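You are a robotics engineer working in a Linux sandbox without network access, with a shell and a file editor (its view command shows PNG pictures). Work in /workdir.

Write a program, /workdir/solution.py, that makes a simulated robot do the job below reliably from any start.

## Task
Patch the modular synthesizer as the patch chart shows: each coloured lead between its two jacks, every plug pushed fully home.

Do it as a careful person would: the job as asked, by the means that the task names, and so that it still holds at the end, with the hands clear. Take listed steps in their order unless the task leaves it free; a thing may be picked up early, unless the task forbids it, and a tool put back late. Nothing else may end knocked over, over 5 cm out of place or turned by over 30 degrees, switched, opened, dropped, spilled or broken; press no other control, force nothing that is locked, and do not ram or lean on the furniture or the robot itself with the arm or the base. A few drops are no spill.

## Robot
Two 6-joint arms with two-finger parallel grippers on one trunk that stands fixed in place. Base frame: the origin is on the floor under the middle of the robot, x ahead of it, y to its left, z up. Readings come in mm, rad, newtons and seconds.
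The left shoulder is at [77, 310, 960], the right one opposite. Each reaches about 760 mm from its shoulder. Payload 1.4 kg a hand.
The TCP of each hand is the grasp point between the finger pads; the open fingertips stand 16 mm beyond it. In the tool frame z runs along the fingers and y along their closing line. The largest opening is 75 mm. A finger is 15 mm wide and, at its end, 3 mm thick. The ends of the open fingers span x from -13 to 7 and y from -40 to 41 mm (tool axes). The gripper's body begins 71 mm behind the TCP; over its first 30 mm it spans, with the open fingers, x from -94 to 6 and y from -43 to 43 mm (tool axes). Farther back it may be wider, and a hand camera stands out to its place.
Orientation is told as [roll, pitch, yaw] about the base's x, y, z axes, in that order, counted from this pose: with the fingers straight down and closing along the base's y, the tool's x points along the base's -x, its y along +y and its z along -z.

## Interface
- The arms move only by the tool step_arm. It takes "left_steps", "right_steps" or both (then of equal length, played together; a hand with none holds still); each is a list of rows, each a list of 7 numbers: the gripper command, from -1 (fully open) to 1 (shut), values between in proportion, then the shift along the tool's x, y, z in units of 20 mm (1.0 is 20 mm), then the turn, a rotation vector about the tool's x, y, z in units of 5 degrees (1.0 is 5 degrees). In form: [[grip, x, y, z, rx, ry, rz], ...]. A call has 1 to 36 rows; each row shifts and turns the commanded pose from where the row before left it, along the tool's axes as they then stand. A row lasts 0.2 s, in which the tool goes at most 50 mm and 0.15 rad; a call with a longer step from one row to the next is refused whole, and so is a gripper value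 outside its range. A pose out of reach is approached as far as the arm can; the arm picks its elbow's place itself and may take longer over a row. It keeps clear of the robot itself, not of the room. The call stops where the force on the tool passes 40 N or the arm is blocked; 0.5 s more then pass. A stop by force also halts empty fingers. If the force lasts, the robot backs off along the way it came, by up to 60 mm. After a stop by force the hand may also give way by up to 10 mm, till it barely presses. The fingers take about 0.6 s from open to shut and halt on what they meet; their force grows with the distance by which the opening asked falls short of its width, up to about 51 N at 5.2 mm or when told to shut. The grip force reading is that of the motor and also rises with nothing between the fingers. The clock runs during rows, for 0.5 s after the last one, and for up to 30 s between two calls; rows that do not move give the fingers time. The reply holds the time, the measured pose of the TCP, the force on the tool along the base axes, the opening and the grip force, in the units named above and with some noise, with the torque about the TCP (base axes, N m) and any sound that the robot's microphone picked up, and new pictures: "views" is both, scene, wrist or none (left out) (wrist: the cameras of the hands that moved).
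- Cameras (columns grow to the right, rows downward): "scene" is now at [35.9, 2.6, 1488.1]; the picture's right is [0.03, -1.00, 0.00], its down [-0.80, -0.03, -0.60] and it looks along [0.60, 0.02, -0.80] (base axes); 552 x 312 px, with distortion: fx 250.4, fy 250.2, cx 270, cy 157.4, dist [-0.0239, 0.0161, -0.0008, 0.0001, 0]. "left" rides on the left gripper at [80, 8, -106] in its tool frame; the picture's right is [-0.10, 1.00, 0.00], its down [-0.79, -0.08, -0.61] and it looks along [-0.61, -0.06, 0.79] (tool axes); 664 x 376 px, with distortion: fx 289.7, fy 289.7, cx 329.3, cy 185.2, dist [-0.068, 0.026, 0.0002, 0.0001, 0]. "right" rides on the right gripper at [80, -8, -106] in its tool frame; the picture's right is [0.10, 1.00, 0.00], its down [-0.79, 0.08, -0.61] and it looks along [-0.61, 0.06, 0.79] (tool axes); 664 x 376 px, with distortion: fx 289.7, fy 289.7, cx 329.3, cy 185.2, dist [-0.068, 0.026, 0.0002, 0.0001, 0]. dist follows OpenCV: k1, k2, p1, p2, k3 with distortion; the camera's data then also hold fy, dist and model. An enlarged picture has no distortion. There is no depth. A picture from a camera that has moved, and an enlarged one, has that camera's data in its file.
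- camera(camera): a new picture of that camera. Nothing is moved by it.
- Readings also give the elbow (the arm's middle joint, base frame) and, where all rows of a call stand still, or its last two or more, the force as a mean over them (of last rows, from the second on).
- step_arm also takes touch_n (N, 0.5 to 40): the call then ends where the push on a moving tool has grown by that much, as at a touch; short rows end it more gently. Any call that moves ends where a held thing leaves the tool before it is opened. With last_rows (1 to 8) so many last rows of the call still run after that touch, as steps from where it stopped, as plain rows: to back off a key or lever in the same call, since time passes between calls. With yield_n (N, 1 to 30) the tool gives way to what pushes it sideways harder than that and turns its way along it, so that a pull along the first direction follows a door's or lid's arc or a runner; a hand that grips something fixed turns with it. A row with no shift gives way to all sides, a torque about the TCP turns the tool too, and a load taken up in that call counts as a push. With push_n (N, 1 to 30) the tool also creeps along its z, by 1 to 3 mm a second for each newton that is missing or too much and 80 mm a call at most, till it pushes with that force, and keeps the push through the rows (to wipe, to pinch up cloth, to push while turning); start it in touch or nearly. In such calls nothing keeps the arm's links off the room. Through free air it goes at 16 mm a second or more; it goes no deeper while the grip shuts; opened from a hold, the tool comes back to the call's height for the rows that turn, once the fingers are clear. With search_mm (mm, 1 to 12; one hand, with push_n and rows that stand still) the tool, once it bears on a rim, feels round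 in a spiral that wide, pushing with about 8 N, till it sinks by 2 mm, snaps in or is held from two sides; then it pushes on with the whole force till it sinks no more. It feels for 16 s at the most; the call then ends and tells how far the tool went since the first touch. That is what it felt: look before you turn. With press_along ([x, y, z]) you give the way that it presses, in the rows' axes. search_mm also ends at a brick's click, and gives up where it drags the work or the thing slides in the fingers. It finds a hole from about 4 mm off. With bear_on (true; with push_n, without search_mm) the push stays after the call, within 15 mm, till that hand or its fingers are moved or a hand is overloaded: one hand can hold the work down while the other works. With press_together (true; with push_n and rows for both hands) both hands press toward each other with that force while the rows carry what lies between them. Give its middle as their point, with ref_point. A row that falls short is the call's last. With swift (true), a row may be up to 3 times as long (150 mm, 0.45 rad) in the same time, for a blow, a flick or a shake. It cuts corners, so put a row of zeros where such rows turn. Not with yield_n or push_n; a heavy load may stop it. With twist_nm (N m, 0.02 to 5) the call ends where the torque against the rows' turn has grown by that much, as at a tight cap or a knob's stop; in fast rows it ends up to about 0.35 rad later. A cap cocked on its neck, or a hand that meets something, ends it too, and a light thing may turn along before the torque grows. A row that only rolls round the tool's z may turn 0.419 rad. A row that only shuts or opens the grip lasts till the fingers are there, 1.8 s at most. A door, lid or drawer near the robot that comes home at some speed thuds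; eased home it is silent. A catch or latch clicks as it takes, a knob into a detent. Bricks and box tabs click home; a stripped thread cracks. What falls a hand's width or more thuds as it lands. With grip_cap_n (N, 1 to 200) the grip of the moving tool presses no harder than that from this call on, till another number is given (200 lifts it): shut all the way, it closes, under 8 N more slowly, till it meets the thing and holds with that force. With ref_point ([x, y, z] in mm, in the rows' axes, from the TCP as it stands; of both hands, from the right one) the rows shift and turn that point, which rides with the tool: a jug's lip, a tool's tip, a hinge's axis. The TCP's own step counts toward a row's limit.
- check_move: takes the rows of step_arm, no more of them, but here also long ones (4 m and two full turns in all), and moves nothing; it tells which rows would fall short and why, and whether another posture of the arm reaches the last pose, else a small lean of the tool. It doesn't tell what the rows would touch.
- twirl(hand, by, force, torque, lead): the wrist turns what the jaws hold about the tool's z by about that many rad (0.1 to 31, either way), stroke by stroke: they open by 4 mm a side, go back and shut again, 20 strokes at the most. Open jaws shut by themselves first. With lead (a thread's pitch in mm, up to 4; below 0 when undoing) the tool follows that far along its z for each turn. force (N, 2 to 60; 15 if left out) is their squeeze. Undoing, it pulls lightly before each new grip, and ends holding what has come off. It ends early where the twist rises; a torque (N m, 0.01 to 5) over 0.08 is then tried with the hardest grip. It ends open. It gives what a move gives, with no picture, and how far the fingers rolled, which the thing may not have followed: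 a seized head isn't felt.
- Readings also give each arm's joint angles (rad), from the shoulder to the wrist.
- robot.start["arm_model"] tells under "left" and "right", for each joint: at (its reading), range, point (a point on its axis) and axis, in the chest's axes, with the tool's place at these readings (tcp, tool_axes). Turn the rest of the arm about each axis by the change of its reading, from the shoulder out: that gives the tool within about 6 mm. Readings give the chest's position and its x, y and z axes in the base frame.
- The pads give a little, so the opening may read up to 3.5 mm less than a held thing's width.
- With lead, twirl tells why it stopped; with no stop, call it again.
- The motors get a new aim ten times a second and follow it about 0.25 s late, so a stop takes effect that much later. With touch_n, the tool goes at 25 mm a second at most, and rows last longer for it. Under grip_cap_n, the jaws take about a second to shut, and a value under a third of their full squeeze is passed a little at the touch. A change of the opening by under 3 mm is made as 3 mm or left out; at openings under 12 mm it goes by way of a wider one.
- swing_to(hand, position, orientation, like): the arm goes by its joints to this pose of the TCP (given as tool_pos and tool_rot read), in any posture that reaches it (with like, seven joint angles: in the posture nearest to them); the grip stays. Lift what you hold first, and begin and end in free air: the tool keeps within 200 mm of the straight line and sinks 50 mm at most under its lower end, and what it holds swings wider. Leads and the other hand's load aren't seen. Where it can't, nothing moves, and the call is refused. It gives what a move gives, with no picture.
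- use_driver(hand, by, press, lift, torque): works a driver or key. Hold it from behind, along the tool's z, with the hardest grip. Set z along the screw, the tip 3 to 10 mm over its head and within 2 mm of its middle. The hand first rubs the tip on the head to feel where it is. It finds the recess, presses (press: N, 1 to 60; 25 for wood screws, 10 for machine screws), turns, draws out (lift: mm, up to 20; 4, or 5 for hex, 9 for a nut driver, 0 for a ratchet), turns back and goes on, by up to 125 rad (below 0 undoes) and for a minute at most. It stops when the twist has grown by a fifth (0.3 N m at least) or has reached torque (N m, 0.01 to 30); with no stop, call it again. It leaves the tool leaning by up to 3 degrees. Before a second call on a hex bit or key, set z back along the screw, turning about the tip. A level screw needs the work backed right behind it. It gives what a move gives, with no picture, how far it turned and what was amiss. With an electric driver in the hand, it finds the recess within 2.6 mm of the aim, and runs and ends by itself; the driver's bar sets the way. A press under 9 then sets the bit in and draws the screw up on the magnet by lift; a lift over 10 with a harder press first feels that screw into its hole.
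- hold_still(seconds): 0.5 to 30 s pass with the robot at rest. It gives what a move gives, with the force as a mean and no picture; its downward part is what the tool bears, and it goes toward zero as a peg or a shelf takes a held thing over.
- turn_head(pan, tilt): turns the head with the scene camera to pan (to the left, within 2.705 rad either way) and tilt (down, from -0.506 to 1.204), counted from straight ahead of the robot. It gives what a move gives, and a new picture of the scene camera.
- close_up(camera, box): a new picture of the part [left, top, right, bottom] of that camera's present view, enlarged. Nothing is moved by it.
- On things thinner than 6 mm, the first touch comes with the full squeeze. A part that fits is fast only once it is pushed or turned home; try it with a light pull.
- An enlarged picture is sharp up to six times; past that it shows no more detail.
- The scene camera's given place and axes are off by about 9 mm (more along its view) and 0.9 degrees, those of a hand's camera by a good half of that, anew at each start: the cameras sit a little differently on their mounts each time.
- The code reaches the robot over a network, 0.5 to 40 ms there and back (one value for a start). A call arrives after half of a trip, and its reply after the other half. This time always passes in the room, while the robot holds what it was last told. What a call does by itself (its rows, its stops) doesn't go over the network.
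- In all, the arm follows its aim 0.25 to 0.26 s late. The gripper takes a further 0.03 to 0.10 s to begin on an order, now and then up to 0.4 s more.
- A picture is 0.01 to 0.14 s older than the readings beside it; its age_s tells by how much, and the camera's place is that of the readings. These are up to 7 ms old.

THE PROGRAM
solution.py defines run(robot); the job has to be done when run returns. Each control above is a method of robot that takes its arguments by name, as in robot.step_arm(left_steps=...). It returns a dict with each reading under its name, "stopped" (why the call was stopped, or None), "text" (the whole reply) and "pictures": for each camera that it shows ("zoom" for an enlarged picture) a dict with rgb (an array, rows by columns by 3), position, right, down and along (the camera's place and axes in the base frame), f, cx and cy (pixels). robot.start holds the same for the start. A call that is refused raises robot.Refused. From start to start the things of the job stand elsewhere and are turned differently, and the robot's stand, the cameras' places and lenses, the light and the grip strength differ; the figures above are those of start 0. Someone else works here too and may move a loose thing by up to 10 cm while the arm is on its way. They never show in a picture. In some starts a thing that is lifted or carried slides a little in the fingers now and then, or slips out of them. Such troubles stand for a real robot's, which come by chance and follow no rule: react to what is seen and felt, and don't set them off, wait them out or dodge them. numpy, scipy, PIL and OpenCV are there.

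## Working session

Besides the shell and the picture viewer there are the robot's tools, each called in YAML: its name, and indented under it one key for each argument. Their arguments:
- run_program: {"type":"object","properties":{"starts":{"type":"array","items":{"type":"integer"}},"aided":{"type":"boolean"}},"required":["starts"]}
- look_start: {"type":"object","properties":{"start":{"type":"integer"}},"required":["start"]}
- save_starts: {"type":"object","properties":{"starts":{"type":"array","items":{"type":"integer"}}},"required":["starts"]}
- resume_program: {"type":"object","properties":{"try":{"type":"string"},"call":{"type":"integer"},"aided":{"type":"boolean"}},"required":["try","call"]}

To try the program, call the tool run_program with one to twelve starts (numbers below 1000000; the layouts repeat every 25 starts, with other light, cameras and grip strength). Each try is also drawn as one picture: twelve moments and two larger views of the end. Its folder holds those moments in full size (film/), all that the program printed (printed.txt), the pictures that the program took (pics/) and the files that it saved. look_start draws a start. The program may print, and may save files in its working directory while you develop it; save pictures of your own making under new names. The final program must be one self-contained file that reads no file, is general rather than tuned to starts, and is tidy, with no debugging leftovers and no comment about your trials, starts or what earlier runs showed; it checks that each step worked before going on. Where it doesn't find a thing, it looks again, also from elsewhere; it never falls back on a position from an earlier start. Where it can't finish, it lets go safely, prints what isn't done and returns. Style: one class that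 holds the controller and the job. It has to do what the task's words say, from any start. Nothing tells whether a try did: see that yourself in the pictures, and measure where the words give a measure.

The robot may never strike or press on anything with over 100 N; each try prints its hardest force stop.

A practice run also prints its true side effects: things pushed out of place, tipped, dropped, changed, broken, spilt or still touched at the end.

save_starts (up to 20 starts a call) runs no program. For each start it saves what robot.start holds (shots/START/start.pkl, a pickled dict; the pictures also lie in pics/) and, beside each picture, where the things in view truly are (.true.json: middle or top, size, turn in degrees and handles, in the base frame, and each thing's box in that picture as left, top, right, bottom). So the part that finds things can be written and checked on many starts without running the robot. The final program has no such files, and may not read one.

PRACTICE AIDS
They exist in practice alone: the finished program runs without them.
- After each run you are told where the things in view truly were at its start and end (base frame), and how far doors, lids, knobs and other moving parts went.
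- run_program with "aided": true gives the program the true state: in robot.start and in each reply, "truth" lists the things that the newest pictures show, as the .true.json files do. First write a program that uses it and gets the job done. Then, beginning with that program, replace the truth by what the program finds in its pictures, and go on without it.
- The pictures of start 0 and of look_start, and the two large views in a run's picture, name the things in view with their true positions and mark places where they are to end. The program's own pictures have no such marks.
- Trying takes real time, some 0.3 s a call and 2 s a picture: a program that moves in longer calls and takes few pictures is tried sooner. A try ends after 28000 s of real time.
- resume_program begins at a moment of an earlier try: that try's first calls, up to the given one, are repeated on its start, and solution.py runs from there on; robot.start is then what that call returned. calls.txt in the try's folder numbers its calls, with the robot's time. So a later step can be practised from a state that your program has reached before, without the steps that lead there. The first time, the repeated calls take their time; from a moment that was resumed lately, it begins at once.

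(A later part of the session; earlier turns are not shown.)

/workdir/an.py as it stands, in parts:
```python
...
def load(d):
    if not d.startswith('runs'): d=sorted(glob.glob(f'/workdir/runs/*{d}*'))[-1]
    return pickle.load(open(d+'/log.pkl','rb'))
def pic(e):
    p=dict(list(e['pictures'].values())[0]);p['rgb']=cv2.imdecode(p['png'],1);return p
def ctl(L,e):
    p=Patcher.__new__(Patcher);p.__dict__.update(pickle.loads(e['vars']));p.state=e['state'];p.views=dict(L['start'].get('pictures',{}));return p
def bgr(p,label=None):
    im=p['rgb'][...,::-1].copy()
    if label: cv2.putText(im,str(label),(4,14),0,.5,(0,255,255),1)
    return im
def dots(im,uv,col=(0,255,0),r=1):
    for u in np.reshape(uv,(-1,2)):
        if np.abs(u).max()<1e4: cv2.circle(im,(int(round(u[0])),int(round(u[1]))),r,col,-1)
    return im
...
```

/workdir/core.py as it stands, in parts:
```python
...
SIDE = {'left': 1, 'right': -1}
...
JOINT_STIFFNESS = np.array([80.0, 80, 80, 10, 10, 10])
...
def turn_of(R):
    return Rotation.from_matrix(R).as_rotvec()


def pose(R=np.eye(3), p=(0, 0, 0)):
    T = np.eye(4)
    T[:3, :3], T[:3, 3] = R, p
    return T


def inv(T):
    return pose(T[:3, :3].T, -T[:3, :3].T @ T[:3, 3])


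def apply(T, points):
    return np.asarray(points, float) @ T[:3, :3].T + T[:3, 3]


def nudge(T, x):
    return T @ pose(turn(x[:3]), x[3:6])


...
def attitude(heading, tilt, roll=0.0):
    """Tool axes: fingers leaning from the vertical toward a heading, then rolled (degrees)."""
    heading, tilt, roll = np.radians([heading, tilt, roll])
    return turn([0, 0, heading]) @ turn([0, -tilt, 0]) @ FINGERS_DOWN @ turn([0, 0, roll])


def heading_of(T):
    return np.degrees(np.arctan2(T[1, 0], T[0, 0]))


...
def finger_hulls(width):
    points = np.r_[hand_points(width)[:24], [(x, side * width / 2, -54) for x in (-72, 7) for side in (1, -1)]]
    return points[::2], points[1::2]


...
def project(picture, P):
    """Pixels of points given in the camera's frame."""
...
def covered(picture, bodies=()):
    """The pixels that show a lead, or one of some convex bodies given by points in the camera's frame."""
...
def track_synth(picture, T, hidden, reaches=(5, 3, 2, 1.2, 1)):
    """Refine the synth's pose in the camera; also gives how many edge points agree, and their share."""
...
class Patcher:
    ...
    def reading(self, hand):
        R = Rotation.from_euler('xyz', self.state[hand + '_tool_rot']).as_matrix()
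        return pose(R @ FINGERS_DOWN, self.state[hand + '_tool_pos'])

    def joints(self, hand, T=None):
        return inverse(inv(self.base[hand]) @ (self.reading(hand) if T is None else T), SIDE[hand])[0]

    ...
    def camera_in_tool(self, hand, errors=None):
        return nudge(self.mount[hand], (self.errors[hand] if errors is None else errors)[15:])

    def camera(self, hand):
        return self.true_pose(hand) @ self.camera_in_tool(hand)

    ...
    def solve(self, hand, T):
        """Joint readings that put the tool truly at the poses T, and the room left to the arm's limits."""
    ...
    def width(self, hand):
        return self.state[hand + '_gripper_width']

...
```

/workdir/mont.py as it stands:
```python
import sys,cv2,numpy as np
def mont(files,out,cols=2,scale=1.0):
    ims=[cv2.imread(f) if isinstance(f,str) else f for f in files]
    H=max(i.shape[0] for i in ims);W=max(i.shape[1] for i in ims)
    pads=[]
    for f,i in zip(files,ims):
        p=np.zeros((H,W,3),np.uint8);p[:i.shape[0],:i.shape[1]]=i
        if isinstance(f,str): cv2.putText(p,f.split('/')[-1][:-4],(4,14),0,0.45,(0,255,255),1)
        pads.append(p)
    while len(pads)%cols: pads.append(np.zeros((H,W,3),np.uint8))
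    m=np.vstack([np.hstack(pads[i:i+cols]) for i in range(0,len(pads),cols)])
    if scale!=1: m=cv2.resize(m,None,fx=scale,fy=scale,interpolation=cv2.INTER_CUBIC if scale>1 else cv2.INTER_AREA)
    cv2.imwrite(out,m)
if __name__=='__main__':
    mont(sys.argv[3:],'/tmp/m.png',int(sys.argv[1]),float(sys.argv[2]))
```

View /tmp/m.png

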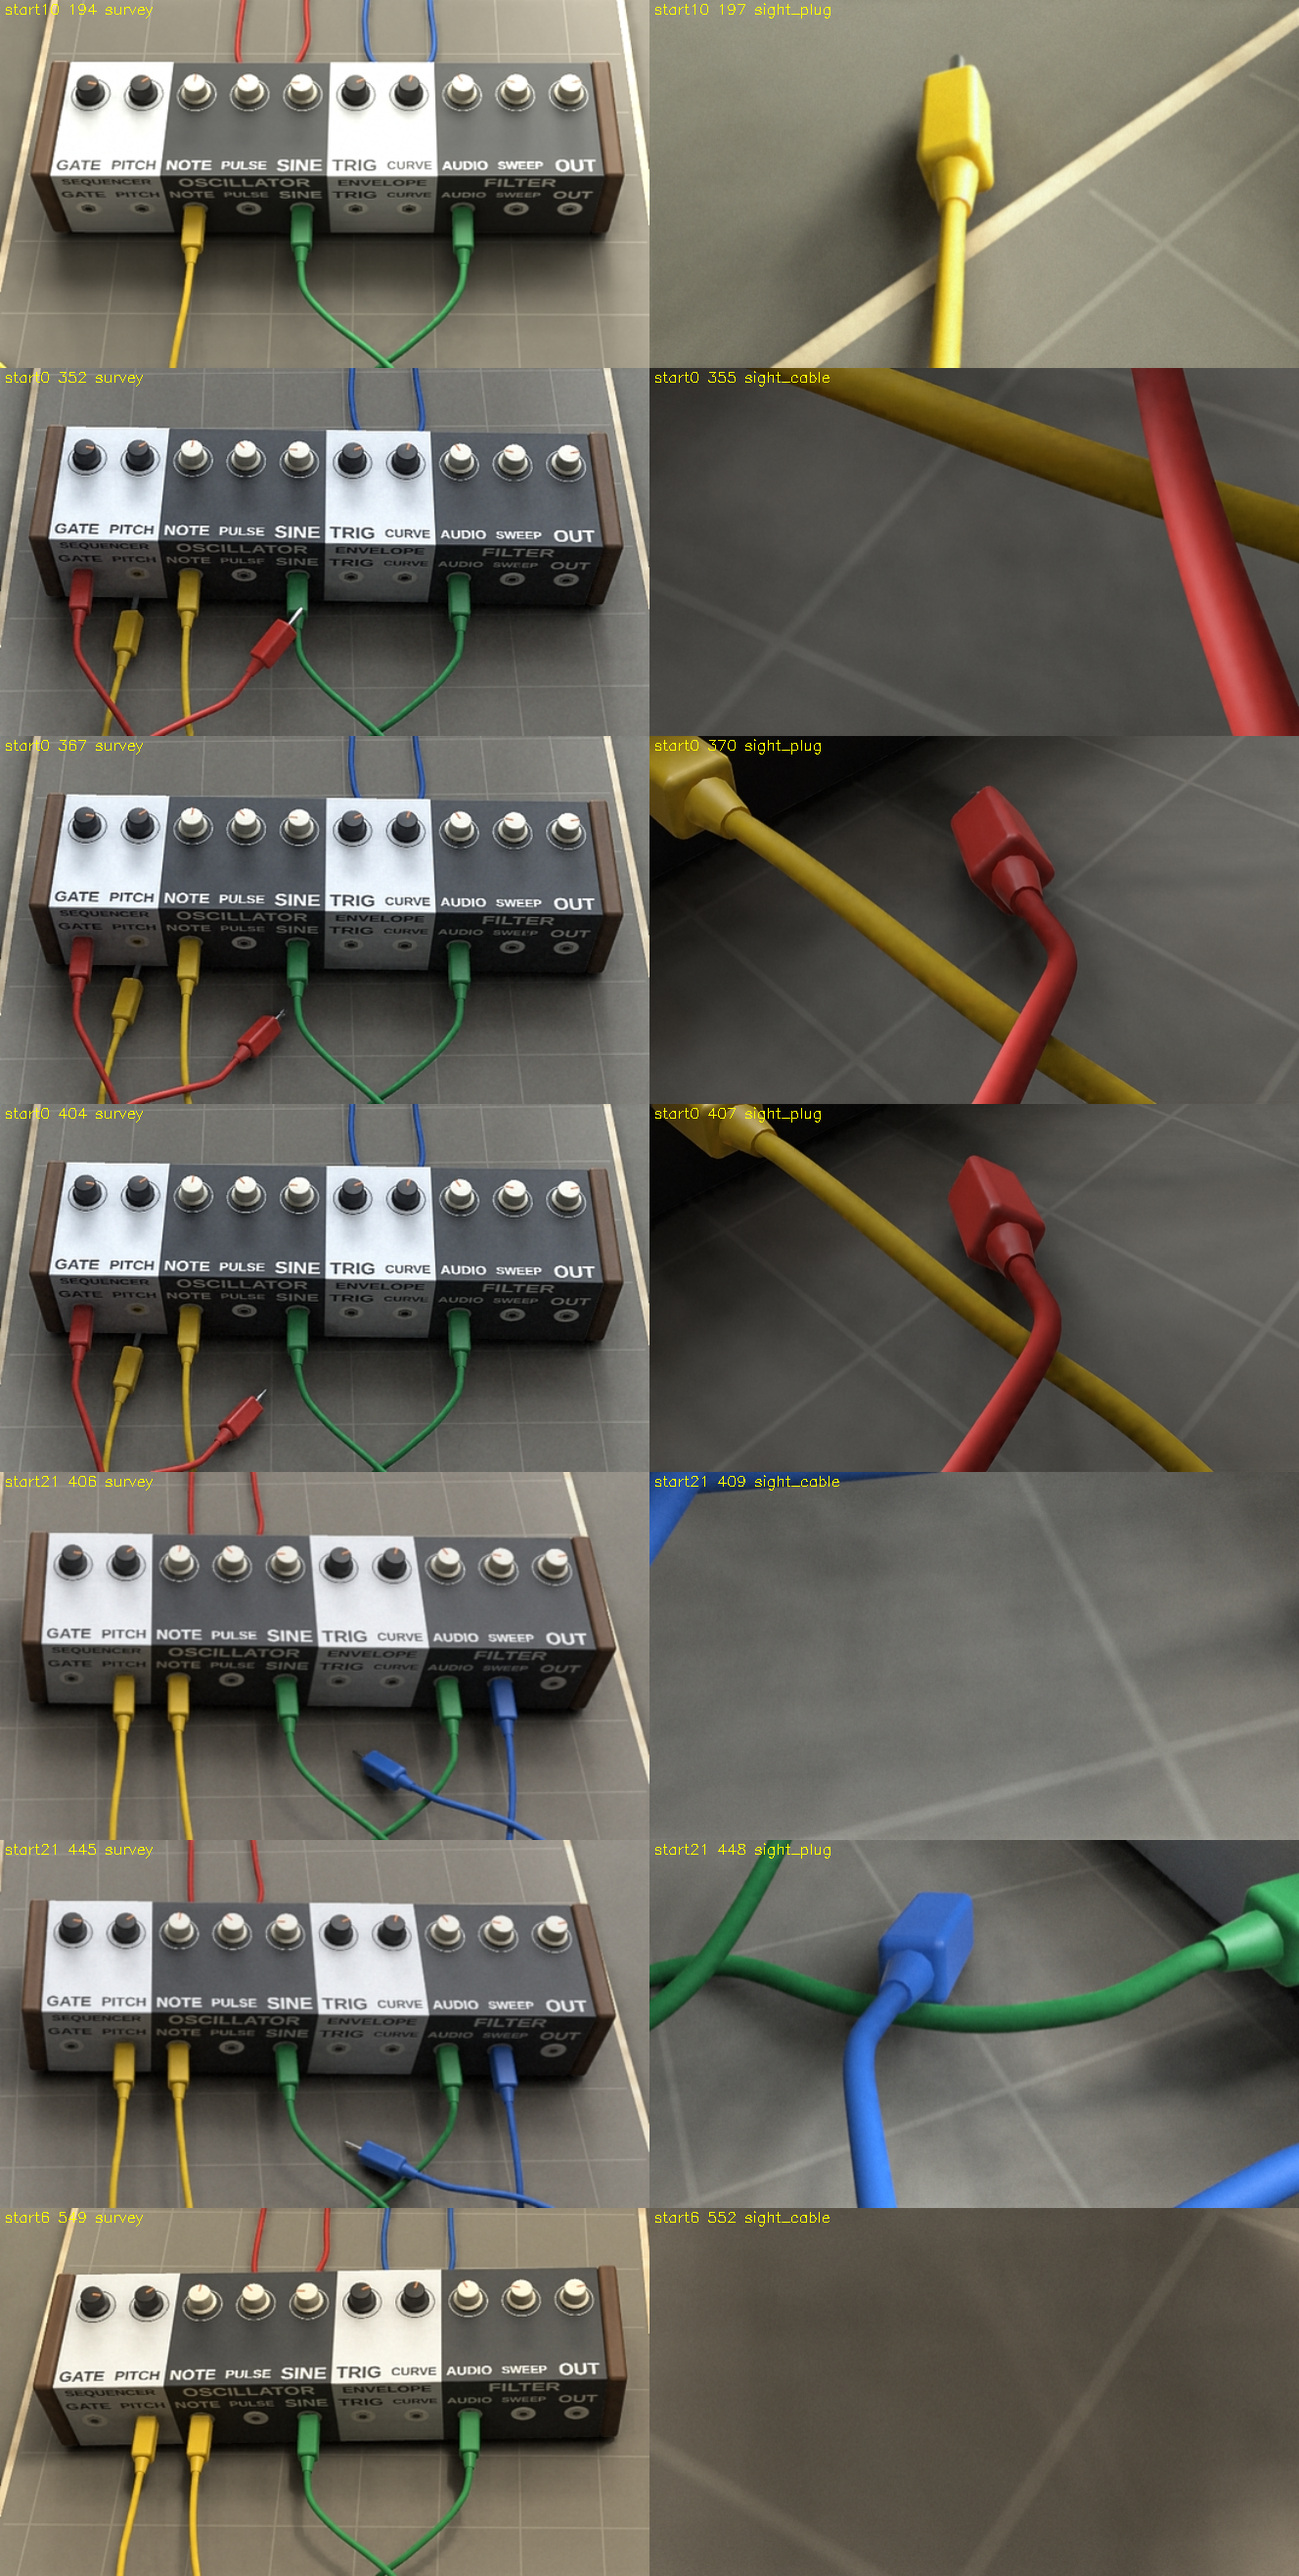

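```bash
cd /workdir; sed -n '/^\[549/,/^\[558/p' runs/020_start6/printed.txt | cut -c1-200; grep -n -i -E "moved|someone|slip|slid" runs/020_*/*.txt | head; ls runs/020_start6; cat > /tmp/b.py <<'E'
exec(open('/workdir/an.py').read())
rows=[]
for d in sorted(glob.glob('runs/02[01]*'))+sorted(glob.glob('runs/01[89]*')):
    try: L=load(d)
    except Exception: continue
    log=L['log']
    for i,e in enumerate(log):
        if e['name']!='step_arm' or i==0 or e['tag'] not in('stroke',): continue
        p=ctl(L,log[i-1]);p.__dict__.update(pickle.loads(e['vars']))
        for h in SIDE:
            R=e['kw'].get(h+'_steps')
            if R is None: continue
            T=p.command[h];T0=p.reading(h);q0=p.joints(h);best=(0,)
            for r in R:
                T=nudge(T,np.r_[np.radians(5)*np.array(r[4:]),20*np.array(r[1:4])])
                dist=np.linalg.norm(T[:3,3]-T0[:3,3])
                if dist>best[0]: best=(dist,np.linalg.norm(turn_of(T0[:3,:3].T@T[:3,:3])),p.joints(h,T)-q0)
            holder=abs(heading_of(inv(p.synth)@T0@pose(attitude(0,45).T)))>45
            b=bool(e['stopped'] and h in e['stopped'] and 'blocked' in e['stopped'])
            rows.append((best[0],best[1],best[2],holder,b,d[5:],e['n'],len(R),e['stopped'] and e['stopped'][:20]))
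for r in sorted(rows,key=lambda r:(r[3],-r[0])):
    if r[0]>85 or r[4]: print(round(r[0]),round(r[1],2),r[2],'holder' if r[3] else 'push','BLOCKED' if r[4] else '',*r[5:])
E
python3 /tmp/b.py
```

```text
calls.txt
film
film.png
log.pkl
pics
printed.txt
solution.py
261 0.9 [-0.03 -0.07 -0.2  -0.63  0.08 -0.  ] push  020_start21 364 24 stopped in row 9 (le
258 0.9 [-0.03 -0.07 -0.19 -0.63  0.08 -0.  ] push  020_start21 350 24 stopped in row 9 (le
239 0.82 [-0.03 -0.06 -0.18 -0.57  0.07 -0.  ] push  020_start21 363 24 stopped in row 9 (le
237 0.82 [-0.03 -0.07 -0.18 -0.57  0.07 -0.  ] push  020_start21 349 24 stopped in row 9 (le
218 0.74 [-0.03 -0.06 -0.17 -0.52  0.06 -0.  ] push  020_start21 362 24 stopped in row 10 (l
216 0.74 [-0.03 -0.06 -0.17 -0.51  0.06 -0.  ] push  020_start21 348 24 stopped in row 8 (le
215 0.74 [-0.03 -0.06 -0.16 -0.51  0.06 -0.  ] push  020_start21 376 15 stopped in row 9 (le
203 0.71 [-0.04 -0.05 -0.16 -0.48  0.09 -0.  ] push  020_start6 621 15 stopped in row 9 (ri
201 0.73 [-0.06 -0.06 -0.14 -0.5   0.14 -0.  ] push  020_start10 276 15 None
198 0.73 [-0.08 -0.05 -0.14 -0.49  0.17 -0.01] push  020_start21 118 15 None
197 0.75 [-0.11 -0.04 -0.14 -0.48  0.25 -0.  ] push  020_start6 534 24 stopped in row 13 (l
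194 0.68 [-0.07 -0.05 -0.15 -0.46  0.15 -0.01] push  020_start0 334 15 None
193 0.69 [-0.05 -0.05 -0.16 -0.47  0.1  -0.  ] push  020_start6 197 15 None
191 0.69 [-0.08 -0.05 -0.14 -0.46  0.16 -0.  ] push  020_start0 243 15 None
184 0.63 [-0.04 -0.04 -0.16 -0.43  0.08 -0.01] push  020_start6 620 15 None
183 0.66 [-0.06 -0.05 -0.13 -0.45  0.13 -0.  ] push  020_start10 275 15 None
183 0.7 [-0.1  -0.05 -0.13 -0.45  0.22 -0.  ] push  020_start10 317 15 None
182 0.7 [-0.14 -0.05 -0.1  -0.42  0.28 -0.  ] push  020_start21 186 15 None
182 0.68 [-0.1  -0.04 -0.13 -0.44  0.23 -0.  ] push  020_start6 533 15 None
180 0.66 [-0.08 -0.05 -0.13 -0.44  0.16 -0.  ] push  020_start21 117 15 None
177 0.62 [-0.05 -0.04 -0.14 -0.42  0.1  -0.  ] push  020_start6 196 15 None
175 0.67 [-0.12 -0.05 -0.1  -0.41  0.26 -0.  ] push  020_start6 483 15 None
172 0.62 [-0.06 -0.04 -0.13 -0.42  0.13 -0.  ] push  020_start6 58 15 None
169 0.63 [-0.09 -0.05 -0.11 -0.41  0.2  -0.  ] push  020_start0 65 15 None
169 0.58 [-0.03 -0.04 -0.13 -0.4   0.06 -0.  ] push  020_start21 78 15 None
169 0.62 [-0.1  -0.02 -0.13 -0.39  0.2  -0.01] push  020_start6 532 15 None
168 0.64 [-0.1  -0.04 -0.12 -0.41  0.2  -0.  ] push  020_start10 316 15 None
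168 0.63 [-0.09 -0.04 -0.11 -0.41  0.2  -0.  ] push  020_start10 327 15 None
168 0.64 [-0.13 -0.04 -0.1  -0.38  0.27 -0.  ] push  020_start21 185 15 None
167 0.62 [-0.11 -0.04 -0.12 -0.39  0.22 -0.01] push  020_start0 288 15 None
167 0.57 [-0.05 -0.03 -0.15 -0.38  0.08 -0.01] push  018_start6 112 18 stopped in row 9 (ri
165 0.62 [-0.1  -0.04 -0.12 -0.39  0.2  -0.01] push  020_start21 155 15 None
165 0.59 [-0.05 -0.05 -0.12 -0.4   0.11 -0.  ] push  020_start10 274 15 None
165 0.55 [-0.03 -0.03 -0.14 -0.37  0.05 -0.  ] push  018_start21 73 15 None
164 0.59 [-0.08 -0.04 -0.12 -0.39  0.15 -0.01] push  018_start0 109 17 stopped in row 11 (r
163 0.59 [-0.07 -0.04 -0.12 -0.4   0.14 -0.  ] push  018_start21 105 17 None
163 0.59 [-0.07 -0.04 -0.12 -0.4   0.14 -0.  ] push  020_start21 116 15 None
161 0.6 [-0.12 -0.04 -0.1  -0.37  0.23 -0.01] push  020_start6 482 15 None
160 0.56 [-0.04 -0.04 -0.13 -0.38  0.09 -0.  ] push  020_start6 195 15 None
158 0.58 [-0.13 -0.03 -0.11 -0.34  0.24 -0.02] push  020_start21 184 15 None
155 0.55 [-0.05 -0.04 -0.12 -0.37  0.11 -0.  ] push  020_start6 57 15 None
154 0.55 [-0.05 -0.04 -0.12 -0.37  0.11 -0.  ] push  018_start6 79 17 stopped in row 9 (ri
154 0.57 [-0.1  -0.03 -0.12 -0.36  0.17 -0.01] push  020_start10 315 15 None
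153 0.58 [-0.08 -0.04 -0.1  -0.37  0.19 -0.  ] push  020_start6 546 15 None
153 0.57 [-0.08 -0.04 -0.1  -0.37  0.18 -0.01] push  020_start0 64 15 None
150 0.52 [-0.06 -0.03 -0.13 -0.35  0.09 -0.01] push  020_start10 273 15 None
149 0.56 [-0.14 -0.03 -0.08 -0.31  0.26 -0.  ] push  018_start10 122 19 stopped in row 16 (l
148 0.52 [-0.07 -0.03 -0.12 -0.34  0.12 -0.01] push  020_start21 115 15 None
146 0.5 [-0.04 -0.03 -0.13 -0.33  0.07 -0.01] push  020_start6 194 15 None
145 0.55 [-0.12 -0.03 -0.1  -0.32  0.22 -0.01] push  020_start10 416 15 None
142 0.49 [-0.08 -0.02 -0.12 -0.32  0.12 -0.02] push  018_start0 107 15 None
142 0.5 [-0.07 -0.02 -0.12 -0.33  0.11 -0.01] push  018_start21 103 15 None
141 0.5 [-0.07 -0.03 -0.11 -0.33  0.12 -0.01] push  020_start10 191 15 None
140 0.49 [-0.05 -0.03 -0.12 -0.32  0.1  -0.01] push  020_start6 56 15 None
139 0.5 [-0.08 -0.03 -0.11 -0.32  0.15 -0.02] push  020_start0 63 15 None
136 0.47 [-0.06 -0.02 -0.12 -0.31  0.09 -0.01] push  018_start6 66 15 stopped in row 8 (le
135 0.49 [-0.14 -0.02 -0.09 -0.26  0.22 -0.02] push  018_start10 120 17 None
135 0.48 [-0.08 -0.02 -0.11 -0.31  0.14 -0.02] push  018_start0 61 15 None
135 0.48 [-0.04 -0.04 -0.1  -0.32  0.1  -0.  ] push  020_start6 68 15 None
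134 0.51 [-0.09 -0.03 -0.09 -0.32  0.17 -0.  ] push  018_start10 61 17 None
133 0.47 [-0.05 -0.02 -0.11 -0.31  0.09 -0.01] push  018_start6 77 16 None
119 0.44 [-0.09 -0.02 -0.09 -0.27  0.15 -0.01] push  020_start10 57 15 None
117 0.43 [-0.09 -0.02 -0.09 -0.27  0.14 -0.01] push  018_start10 59 15 None
117 0.43 [-0.12 -0.02 -0.07 -0.23  0.19 -0.01] push  020_start10 152 15 None
248 0.8 [0.03 0.21 0.15 0.43 0.06 0.02] holder BLOCKED 018_start6 112 18 stopped in row 9 (ri
232 0.77 [0.03 0.2  0.14 0.4  0.08 0.02] holder BLOCKED 018_start6 79 17 stopped in row 9 (ri
227 0.77 [0.02 0.19 0.14 0.41 0.09 0.03] holder  018_start21 105 17 None
226 0.68 [0.01 0.19 0.13 0.35 0.08 0.02] holder BLOCKED 020_start21 364 24 stopped in row 9 (le
225 0.68 [0.01 0.19 0.13 0.35 0.08 0.02] holder BLOCKED 020_start21 350 24 stopped in row 9 (le
223 0.67 [0.01 0.19 0.13 0.34 0.08 0.01] holder BLOCKED 020_start21 349 24 stopped in row 9 (le
223 0.67 [0.01 0.19 0.13 0.34 0.08 0.01] holder BLOCKED 020_start21 363 24 stopped in row 9 (le
222 0.7 [0.03 0.19 0.13 0.38 0.04 0.02] holder  018_start21 73 15 None
220 0.66 [0.01 0.19 0.13 0.34 0.08 0.01] holder BLOCKED 020_start21 376 15 stopped in row 9 (le
220 0.66 [0.01 0.19 0.13 0.34 0.08 0.01] holder BLOCKED 020_start21 348 24 stopped in row 8 (le
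219 0.66 [0.01 0.19 0.13 0.33 0.08 0.01] holder BLOCKED 020_start21 362 24 stopped in row 10 (l
216 0.75 [0.02 0.18 0.14 0.4  0.11 0.03] holder  018_start10 61 17 None
214 0.65 [0.01 0.19 0.12 0.33 0.09 0.01] holder BLOCKED 020_start6 621 15 stopped in row 9 (ri
213 0.65 [0.01 0.18 0.12 0.34 0.08 0.01] holder  020_start21 78 15 None
213 0.68 [0.01 0.17 0.12 0.37 0.08 0.02] holder  020_start10 274 15 None
213 0.64 [0.01 0.19 0.12 0.32 0.09 0.01] holder  020_start6 620 15 None
212 0.68 [0.01 0.17 0.12 0.37 0.08 0.02] holder  020_start10 275 15 None
211 0.67 [0.01 0.17 0.12 0.36 0.08 0.02] holder  020_start10 273 15 None
211 0.67 [0.01 0.17 0.12 0.36 0.08 0.02] holder  020_start10 276 15 None
208 0.64 [0.01 0.18 0.12 0.32 0.1  0.01] holder  020_start6 197 15 None
208 0.64 [0.01 0.18 0.12 0.32 0.1  0.01] holder  020_start6 196 15 None
207 0.67 [0.02 0.18 0.13 0.35 0.07 0.02] holder  018_start6 66 15 stopped in row 8 (le
207 0.67 [0.02 0.18 0.12 0.35 0.07 0.02] holder  018_start6 77 16 None
206 0.63 [0.01 0.18 0.12 0.32 0.09 0.01] holder  020_start6 194 15 None
206 0.63 [0.01 0.18 0.12 0.32 0.09 0.01] holder  020_start6 195 15 None
205 0.69 [0.02 0.19 0.14 0.34 0.12 0.02] holder BLOCKED 018_start0 109 17 stopped in row 11 (r
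202 0.65 [0.01 0.17 0.12 0.35 0.09 0.02] holder  020_start10 191 15 None
200 0.73 [0.01 0.18 0.14 0.36 0.19 0.04] holder  018_start10 122 19 stopped in row 16 (l
198 0.62 [0.01 0.17 0.12 0.31 0.1  0.01] holder  020_start6 68 15 None
198 0.62 [0.01 0.17 0.12 0.31 0.1  0.01] holder  020_start6 57 15 None
197 0.66 [0.02 0.17 0.12 0.35 0.08 0.02] holder  018_start21 103 15 None
197 0.62 [0.01 0.17 0.12 0.31 0.1  0.01] holder  020_start6 56 15 None
196 0.61 [0.01 0.17 0.12 0.31 0.11 0.01] holder  020_start6 58 15 None
188 0.61 [0.01 0.16 0.12 0.31 0.11 0.02] holder  020_start10 317 15 None
188 0.61 [0.01 0.16 0.12 0.31 0.12 0.01] holder  020_start21 118 15 None
188 0.68 [0.01 0.17 0.13 0.33 0.18 0.03] holder  018_start10 120 17 None
188 0.61 [0.01 0.16 0.12 0.31 0.11 0.01] holder  020_start21 116 15 None
187 0.61 [0.01 0.16 0.12 0.31 0.11 0.01] holder  020_start21 117 15 None
187 0.64 [0.02 0.16 0.12 0.34 0.1  0.03] holder  018_start10 59 15 None
187 0.6 [0.01 0.16 0.12 0.31 0.11 0.01] holder  020_start21 115 15 None
187 0.61 [0.01 0.16 0.11 0.31 0.11 0.02] holder  020_start10 316 15 None
186 0.61 [0.01 0.16 0.11 0.31 0.11 0.02] holder  020_start10 315 15 None
185 0.6 [0.01 0.16 0.11 0.3  0.11 0.02] holder  020_start10 327 15 None
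182 0.58 [0.01 0.16 0.11 0.29 0.13 0.01] holder  020_start6 533 15 None
181 0.58 [0.01 0.16 0.11 0.29 0.12 0.01] holder  020_start0 243 15 None
180 0.58 [0.01 0.16 0.11 0.29 0.14 0.01] holder  020_start6 534 24 stopped in row 13 (l
180 0.58 [0.01 0.16 0.11 0.28 0.13 0.01] holder  020_start6 532 15 None
178 0.59 [0.02 0.16 0.12 0.29 0.1  0.01] holder  018_start0 107 15 None
178 0.57 [0.01 0.16 0.11 0.28 0.13 0.01] holder  020_start6 546 15 None
176 0.58 [0.01 0.16 0.11 0.29 0.12 0.02] holder  020_start10 57 15 None
174 0.54 [0.01 0.17 0.11 0.25 0.12 0.  ] holder  020_start0 334 15 None
174 0.6 [0.01 0.15 0.11 0.31 0.15 0.02] holder  020_start6 483 15 None
172 0.6 [0.01 0.15 0.11 0.31 0.15 0.02] holder  020_start6 482 15 None
169 0.56 [0.01 0.15 0.11 0.28 0.14 0.01] holder  020_start21 155 15 None
168 0.56 [0.02 0.16 0.11 0.27 0.12 0.01] holder  018_start0 61 15 None
166 0.56 [0.01 0.15 0.11 0.27 0.14 0.02] holder  020_start10 416 15 None
160 0.52 [0.01 0.16 0.11 0.23 0.14 0.  ] holder  020_start0 65 15 None
159 0.51 [0.01 0.16 0.11 0.23 0.14 0.  ] holder  020_start0 64 15 None
158 0.51 [0.01 0.15 0.1  0.23 0.14 0.  ] holder  020_start0 63 15 None
156 0.52 [0.01 0.15 0.1  0.24 0.16 0.01] holder  020_start21 186 15 None
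154 0.52 [0.01 0.15 0.1  0.23 0.17 0.01] holder  020_start0 288 15 None
153 0.51 [0.01 0.15 0.1  0.23 0.16 0.01] holder  020_start21 185 15 None
152 0.51 [0.01 0.15 0.1  0.23 0.16 0.01] holder  020_start21 184 15 None
149 0.51 [0.01 0.14 0.1  0.23 0.17 0.02] holder  020_start10 152 15 None
```

```bash
cd /workdir; grep -n -A14 -E '^\[55[01] ' runs/020_start6/printed.txt | cut -c1-220 | head -40; cat > /tmp/c.py <<'E'
exec(open('/workdir/an.py').read())
for d in sorted(glob.glob('runs/021*')):
    L=load(d);log=L['log'];X=[];S=None
    for i,e in enumerate(log):
        if e['tag']=='sight_synth' and e['name']=='camera' and e['n']>40:
            p=ctl(L,e);h=e['kw']['camera'];P=pic(e)
            hid=covered(P,[apply(inv(p.camera_in_tool(h)),f) for f in finger_hulls(p.width(h))])
            T,c,s=track_synth(P,inv(p.camera(h))@p.synth,hid)
            tool=p.synth@inv(T)@inv(p.camera_in_tool(h))
            qt=p.solve(h,tool)[0];q=p.joints(h);qc=p.joints(h,p.command[h])
            X.append(np.r_[e['n'],q-qt,JOINT_STIFFNESS*(qc-q)])
    X=np.array(X);print(d,h,len(X),'sag',p.errors[h][6:12]*1000,'offs',np.degrees(p.errors[h][:6]))
    dX=np.diff(X,axis=0)
    for j in range(6):
        a,b=dX[:,7+j],dX[:,1+j];k=(a@b)/(a@a)
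        print('  joint',j,'c mrad/Nm',round(k*1000,1),'tau range',X[:,7+j].min().round(2),X[:,7+j].max().round(2),'resid',np.std(b-k*a).round(4))
    if d.endswith('21'):
        np.set_printoptions(precision=2);print(np.c_[X[:,0],X[:,1:7]*1000,X[:,7:]][2:22])
E
python3 /tmp/c.py
```

```text
543:[550 t482] SURVEY True synth [ 4.64 -1.12] 1.5 true (array([455.01,  79.27]), np.float64(1.0))
544-    jack 1 gap 0.6 True  TRUE [-13. 115.  30.] hd1 tilt90 err [0.9 0.5 0. ]
545-    jack 2 gap 0.4 True  TRUE [-12.6  82.   30. ] hd2 tilt90 err [0.6 0.5 0. ]
546-    jack 4 gap -1.5 True  TRUE [-12.7  16.   29. ] hd3 tilt92 err [2.7 0.5 1. ]
547-    jack 7 gap -1.4 True  TRUE [-11.5 -83.1  30. ] hd1 tilt90 err [1.4 0.6 0. ]
548:[550 t482] LAY_LEAD red left [219.0, 61.0, -2.0, -54.0, 36.0] 54 57.0 False
549:[550 t482]   spot (-95.0, np.float64(170.0))
550-[552 t486]   cable None
551-[553 t487]    jaws 22 l tip[211.3  64.9  28.8] lag[-7.5  3.5 -9.1] w22.1
552-[553 t487]  -> None
553-[556 t491] SURVEY True synth [ 4.57 -1.16] 1.5 true (array([455.01,  79.27]), np.float64(1.0))
554-    jack 1 gap 0.4 True  TRUE [-13. 115.  30.] hd1 tilt90 err [1.1 0.5 0. ]
555-    jack 2 gap 0.7 True  TRUE [-12.6  82.   30. ] hd2 tilt90 err [0.4 0.5 0. ]
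556-    jack 4 gap -1.3 True  TRUE [-12.7  16.   30. ] hd3 tilt91 err [2.5 0.5 0. ]
557-    jack 7 gap -1.4 True  TRUE [-11.5 -83.1  30. ] hd1 tilt90 err [1.3 0.6 0. ]
558-[556 t491] LAY_LEAD red left [217.0, 16.0, -2.0, -54.0, 39.0] 54 57.0 False
559-[556 t491]   spot (-95.0, np.float64(170.0))
560-[558 t495]   cable [0. 8. 0.]
561-[559 t496]    ease l tip[220.2  26.4  14.8] lag[ 0.7  0.1 -1.3] w54.0 miss[-2.7 -2.1 -2.6]
562-[560 t497]    ease l tip[217.1  22.4  -3. ] lag[1.9 1.6 1.3] w54.0 miss[ 0.3  1.9 -2.8]
563-[561 t501]    jaws 0 l tip[216.2  21.5  -4. ] lag[1.  0.8 0.2] w1.7
runs/021_start21 right 86 sag [ 0.    0.9   0.3  -0.45  2.52 -0.  ] offs [ 0.23 -0.7   0.57 -1.08 -0.5  -0.29]
  joint 0 c mrad/Nm 4.1 tau range -0.78 0.67 resid 0.0019
  joint 1 c mrad/Nm 0.0 tau range -2.58 0.85 resid 0.0011
  joint 2 c mrad/Nm 0.6 tau range -4.64 1.54 resid 0.0017
  joint 3 c mrad/Nm 3.2 tau range -2.26 0.71 resid 0.0029
  joint 4 c mrad/Nm 11.6 tau range -0.14 0.45 resid 0.0016
  joint 5 c mrad/Nm -11.8 tau range -0.1 0.08 resid 0.0016
[[ 45.    -5.45  -0.68   3.45  -0.02  -5.91  -2.29  -0.08   0.23  -0.51   0.08  -0.02  -0.02]
 [ 47.    -5.06  -0.72   4.12  -2.24  -5.6   -2.61  -0.08   0.21  -0.53   0.08  -0.02  -0.02]
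 [ 49.    -5.79  -2.64   4.61  -5.15  -2.72  -2.11  -0.42  -0.63  -1.79  -0.86   0.16   0.02]
 [ 51.    -6.67  -2.47   4.23 -10.81  -2.87  -3.08  -0.54  -2.01  -3.97  -1.72   0.38   0.05]
 [ 53.    -6.62  -1.48   1.51  -9.65  -1.33  -2.12  -0.69  -2.51  -4.57  -2.17   0.45   0.05]
 [ 55.    -3.96  -2.73   6.02  -3.54  -5.69  -3.95   0.15  -0.7    0.26   0.28   0.02   0.03]
 [ 57.     0.66  -1.52   5.29  -3.01  -4.14  -2.72   0.33  -1.96   1.29   0.49   0.03   0.04]
 [ 59.    -1.85  -0.89   2.07   1.1   -5.61  -2.97   0.23  -0.73   0.17  -0.08   0.07   0.04]
 [ 61.    -1.72  -1.12   2.83   0.07  -5.4   -2.69   0.23  -0.73   0.17  -0.08   0.07   0.04]
 [ 63.     0.86  -1.56   4.05  -2.2   -2.84  -0.69   0.46  -0.87   0.67  -0.05   0.03   0.02]
 [ 65.     1.2   -1.26   4.16  -1.38  -3.65  -0.12   0.23  -0.    -0.02   0.     0.01   0.01]
 [ 67.    -1.62  -0.12   1.89   0.32  -4.95  -2.37   0.17  -0.12  -0.19   0.04   0.     0.01]
 [ 69.    -5.23  -0.2    4.31  -2.49  -5.65  -3.55  -0.25   0.16  -0.58   0.07  -0.04   0.01]
 [ 71.    -6.81  -1.44   3.74  -5.72  -5.19  -4.57   0.02  -0.8   -1.59  -0.87   0.21   0.05]
 [ 73.    -6.22  -0.69   2.34  -9.39  -1.5   -1.98  -0.5   -2.21  -3.58  -1.81   0.31   0.01]
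 [ 75.    -6.22  -1.91   2.58 -10.89  -1.19  -0.9   -0.67  -2.5   -4.37  -2.26   0.38  -0.01]
 [ 77.    -0.36  -2.26   5.8   -3.64  -6.57  -3.31  -0.15  -0.56  -0.04   0.29  -0.04   0.  ]
 [ 79.    -0.43  -0.76   5.26  -3.36  -7.05  -2.55   0.42  -1.72   0.66   0.56   0.     0.04]
 [ 81.     0.03  -2.88   7.61  -5.8   -5.35  -2.73   0.41  -1.55   0.51   0.57  -0.01   0.04]
 [ 83.    -1.89  -3.51   7.39  -2.32  -2.88   3.24   0.18  -0.71   0.17   0.02   0.     0.02]]
runs/021_start3 right 83 sag [0.   0.57 1.02 3.86 0.13 0.  ] offs [ 0.69 -0.87  1.32  3.24  1.42 -5.47]
  joint 0 c mrad/Nm 6.1 tau range -2.16 0.78 resid 0.0031
  joint 1 c mrad/Nm 1.5 tau range -1.94 0.8 resid 0.0011
  joint 2 c mrad/Nm 1.0 tau range -4.12 1.4 resid 0.0027
  joint 3 c mrad/Nm -0.5 tau range -2.25 0.62 resid 0.0048
  joint 4 c mrad/Nm -3.4 tau range -0.12 0.86 resid 0.0071
  joint 5 c mrad/Nm -83.1 tau range -0.08 0.06 resid 0.0087
runs/021_start6 left 97 sag [ 0.    1.56 -0.6   6.57 -0.13 -0.  ] offs [ 0.4  -1.27  1.06  7.15  1.72 -1.36]
  joint 0 c mrad/Nm 5.9 tau range -1.07 1.25 resid 0.0026
  joint 1 c mrad/Nm 2.0 tau range -1.38 1.51 resid 0.0013
  joint 2 c mrad/Nm 0.1 tau range -3.76 1.56 resid 0.0018
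  joint 3 c mrad/Nm 2.2 tau range -2.09 0.58 resid 0.0028
  joint 4 c mrad/Nm 13.3 tau range -0.19 0.48 resid 0.0017
  joint 5 c mrad/Nm -0.2 tau range -0.06 0.08 resid 0.0015
runs/021_start8 left 85 sag [-0.    1.25  0.08 -0.85 -0.98 -0.  ] offs [-0.22 -0.46  0.51 -0.73  0.28 -1.76]
  joint 0 c mrad/Nm 3.0 tau range -2.78 0.81 resid 0.002
  joint 1 c mrad/Nm -0.0 tau range -1.57 1.82 resid 0.0018
  joint 2 c mrad/Nm 0.7 tau range -4.32 1.09 resid 0.0035
  joint 3 c mrad/Nm 2.4 tau range -2.18 0.52 resid 0.0043
  joint 4 c mrad/Nm 6.5 tau range -0.14 1.08 resid 0.0021
  joint 5 c mrad/Nm -13.7 tau range -0.08 0.06 resid 0.0019
```

```bash
cd /workdir; cat > /tmp/v.py <<'E'
exec(open('/workdir/an.py').read())
L=load('020_start6');ims=[]
for e in L['log']:
    if e['n'] in (550,551,552,553,557,558):
        print(e['n'],e['name'],{k:v for k,v in e['kw'].items() if 'steps' not in k},e['state']['time'],e['state']['left_tool_pos'],e['state']['left_tool_rot'])
        if 'pictures' in e:
            P=pic(e);print({k:v for k,v in P.items() if k not in('rgb','png')})
            p=ctl(L,e);im=bgr(P)
            if e['n']!=550:
                for y in (67,23): dots(im,project(P,apply(inv(p.camera('left'))@p.synth,[(x,y,-2) for x in range(130,240,4)])),r=2)
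            ims.append(cv2.resize(im,(664,376)))
mont(ims,'/tmp/m.png',2,1)
E
python3 /tmp/v.py
```

```text
550 close_up {'camera': 'scene', 'box': [116.21913037039268, 110.62973608486209, 366.87541953233233, 252.3050299590019]} 481.6 [284.1, 437.7, 964.3] [0.04, -0.3, 0.014]
{'position': array([  36.1,    0. , 1488.2]), 'right': array([ 0., -1.,  0.]), 'down': array([-0.8, -0. , -0.6]), 'along': array([ 0.6,  0. , -0.8]), 'f': 502.6, 'cx': 338.9, 'cy': 103.9, 'age_s': 0.017}
551 step_arm {} 486.2 [669.9, 152.4, 836.3] [0.108, -0.757, -0.998]
552 close_up {'camera': 'left', 'box': [247.5873791972938, 17.680684756894948, 399.2341390870738, 103.55294638122818]} 486.2 [669.9, 152.4, 836.3] [0.108, -0.757, -0.998]
{'position': array([595.1, 259.8, 858.5]), 'right': array([0.83, 0.54, 0.15]), 'down': array([-0.03, -0.21,  0.98]), 'along': array([ 0.56, -0.82, -0.16]), 'f': 1215.4, 'cx': 357.5, 'cy': 720.9, 'age_s': 0.03}
553 step_arm {} 487.2 [659.8, 153.7, 819.9] [0.059, -0.725, -0.965]
557 step_arm {} 495.4 [663.7, 106.9, 827.6] [0.073, -0.798, -0.977]
558 close_up {'camera': 'left', 'box': [263.5862589606157, 39.78146639417639, 400.60005182474055, 117.36759006422301]} 495.4 [663.7, 106.9, 827.6] [0.073, -0.798, -0.977]
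{'position': array([589.8, 215.6, 845.2]), 'right': array([0.83, 0.54, 0.12]), 'down': array([-0.04, -0.17,  0.99]), 'along': array([ 0.55, -0.82, -0.12]), 'f': 1359.3, 'cx': 318.3, 'cy': 696.0, 'age_s': 0.042}
```

View /tmp/m.png

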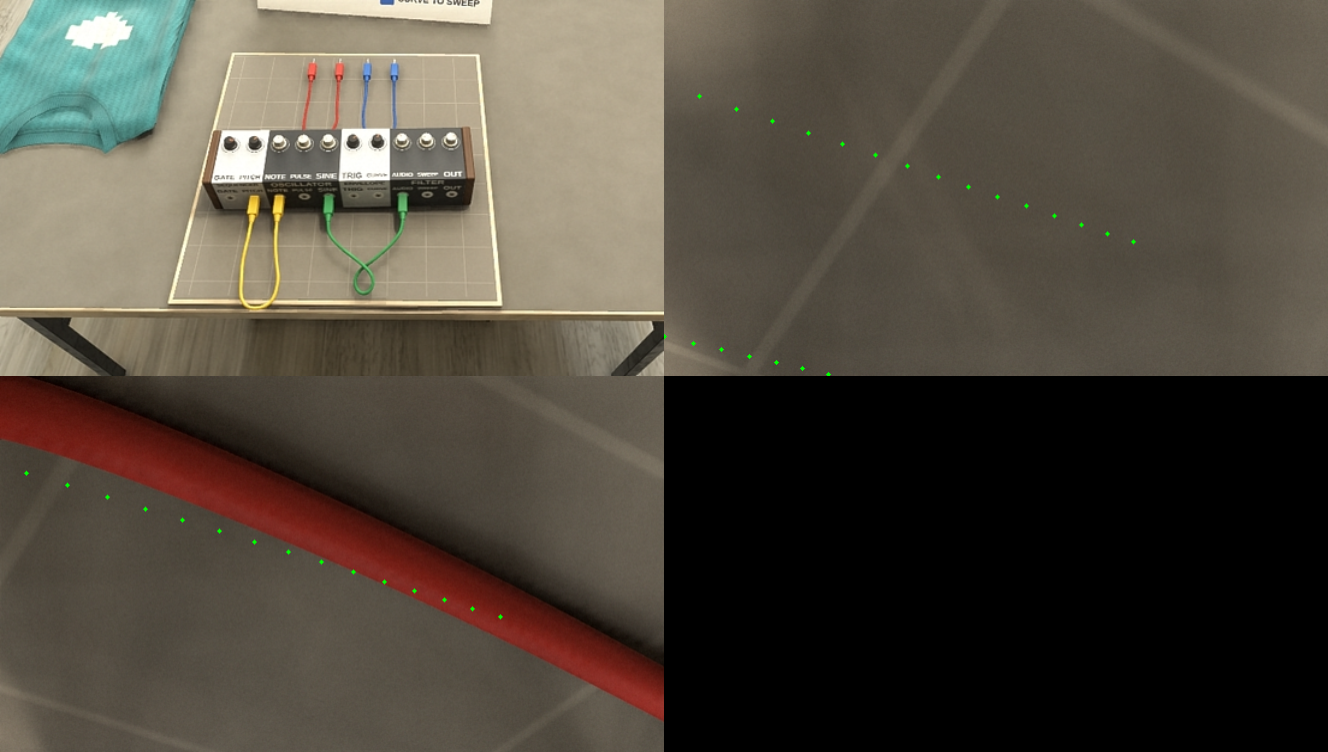

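```bash
cd /workdir; cat > /tmp/v.py <<'E'
exec(open('/workdir/an.py').read())
L=load('020_start6');log=L['log']
for i,e in enumerate(log):
    if e['n'] in (551,553,557,559):
        print(e['n'],{k:len(v) for k,v in e['kw'].items() if 'steps' in k});print('\n'.join(l[:150] for l in e['text'].split('\n') if not l.startswith(('right','chest','truth','head'))))
        p=ctl(L,log[i+1]);print('cmd',p.command['left'][:3,3],p.joints('left',p.command['left']),p.joints('left'))
# lag at all hovers
for d in sorted(glob.glob('runs/020*')):
    L=load(d);log=L['log']
    for i,e in enumerate(log):
        if e['tag'] in('sight_cable',) :
            p=ctl(L,e);h=e['kw']['camera'];print(d[-7:],e['n'],(p.reading(h)-p.command[h])[:3,3].round(1),len(log[i-1]['kw'][h+'_steps']),round(e['state']['time']-log[i-2]['state']['time'],1))
E
python3 /tmp/v.py
```

```text
551 {'left_steps': 16}
time: 486.2
left_tool_pos: [669.9, 152.4, 836.3]
left_tool_rot: [0.108, -0.757, -0.998]
left_ft_force: [-11.2, 2.4, -1.5]
left_moment: [0.01, -0.02, 0.06]
left_gripper_width: 54.0
left_grasp_force: 0.1
left_joint angles: [0.159, 1.161, 0.0, 0.73, 0.613, 1.121, -0.644]
left_elbow: [319.1, 258.0, 1065.0]
left joints allow a turn about the tool's z of: [1.396, -0.698]
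stops so far: 1, the hardest at 40 N
cmd [666.85 150.38 830.1 ] [ 0.16  1.17  0.73  0.62  1.12 -0.64] [ 0.16  1.16  0.72  0.62  1.12 -0.64]
553 {'left_steps': 1}
time: 487.2
left_tool_pos: [659.8, 153.7, 819.9]
left_tool_rot: [0.059, -0.725, -0.965]
left_ft_force: [-8.1, 0.6, -1.1]
left_mean force: [-7.79, 1.17, -1.12]
left_moment: [0.03, 0.02, 0.0]
left_gripper_width: 22.1
left_grasp_force: 0.1
left_joint angles: [0.161, 1.169, 0.0, 0.754, 0.627, 1.121, -0.642]
left_elbow: [319.9, 258.0, 1063.0]
left joints allow a turn about the tool's z of: [1.396, -0.698]
stops so far: 1, the hardest at 40 N
cmd [666.85 150.38 830.1 ] [ 0.16  1.17  0.73  0.62  1.12 -0.64] [-0.54 -0.14  1.99  1.02  1.45 -0.51]
557 {'left_steps': 17}
time: 495.4
left_tool_pos: [663.7, 106.9, 827.6]
left_tool_rot: [0.073, -0.798, -0.977]
left_ft_force: [-13.6, 2.2, 0.1]
left_moment: [-0.01, -0.06, 0.03]
left_gripper_width: 54.0
left_grasp_force: 0.0
left_joint angles: [0.229, 1.159, 0.0, 0.787, 0.508, 1.124, -0.555]
left_elbow: [314.9, 240.8, 1066.1]
left joints allow a turn about the tool's z of: [1.396, -2.618]
stops so far: 1, the hardest at 40 N
cmd [664.01 104.17 831.8 ] [ 0.23  1.15  0.79  0.5   1.12 -0.56] [ 0.23  1.16  0.78  0.51  1.12 -0.55]
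559 {'left_steps': 2}
time: 496.3
left_tool_pos: [667.3, 114.7, 808.3]
left_tool_rot: [0.096, -0.804, -1.002]
left_ft_force: [5.6, -1.0, 0.1]
left_moment: [0.04, 0.04, 0.06]
left_gripper_width: 54.0
left_grasp_force: 0.1
left_joint angles: [0.215, 1.182, 0.0, 0.824, 0.443, 1.115, -0.578]
left_elbow: [318.0, 244.1, 1060.1]
left joints allow a turn about the tool's z of: [1.396, -2.618]
stops so far: 1, the hardest at 40 N
cmd [666.41 114.6  809.87] [ 0.22  1.16  0.86  0.41  1.11 -0.57] [ 0.22  1.19  0.88  0.37  1.11 -0.57]
_start0 24 [-1.6  1.8  4.5] 16 4.5
_start0 212 [-5.9 -0.1 -3.3] 16 4.5
_start0 294 [0.  3.  2.6] 18 4.8
_start0 355 [0.9 0.4 4.8] 15 4.5
_start0 361 [ 2.3 -0.5  2.3] 15 4.4
_start0 386 [1.5 2.  5.9] 15 4.4
_start0 392 [1.3 2.5 6. ] 14 4.3
_start0 398 [1.2 1.4 3.2] 14 4.2
start10 24 [ 1.7 -2.3  6.2] 16 4.6
start10 158 [ 0.6  3.1 -0.1] 15 4.4
start10 211 [3.4 0.2 2.7] 11 3.4
start10 282 [ -4.8  -6.6 -10. ] 18 5.0
start10 333 [ 2.1 -0.   2.6] 11 3.5
start10 422 [3.9 1.3 7.4] 17 4.7
start21 24 [ 1.9 -1.9  3.7] 15 4.3
start21 124 [2.5 1.  4.4] 18 5.0
start21 192 [ 0.5 -2.7  3. ] 16 4.4
start21 409 [ 3.1 -1.   3.3] 13 4.0
start21 415 [ 1.1 -1.2  2.5] 13 3.9
start21 421 [ 1.6 -0.6  4. ] 14 4.1
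start21 427 [ 1.1 -0.2  2.2] 12 3.8
start21 433 [ 0.4 -0.9  1.5] 12 3.9
start21 439 [ 1.9 -1.4  2.3] 11 3.5
start21 470 [ 1.3 -0.7  3.5] 15 4.4
_start6 24 [-12.9   0.4 -21.5] 15 4.3
_start6 203 [ 0.8 -0.7  6.2] 17 4.8
_start6 552 [3.1 2.  6.2] 16 4.6
_start6 558 [-0.3  2.7 -4.2] 17 4.7
```

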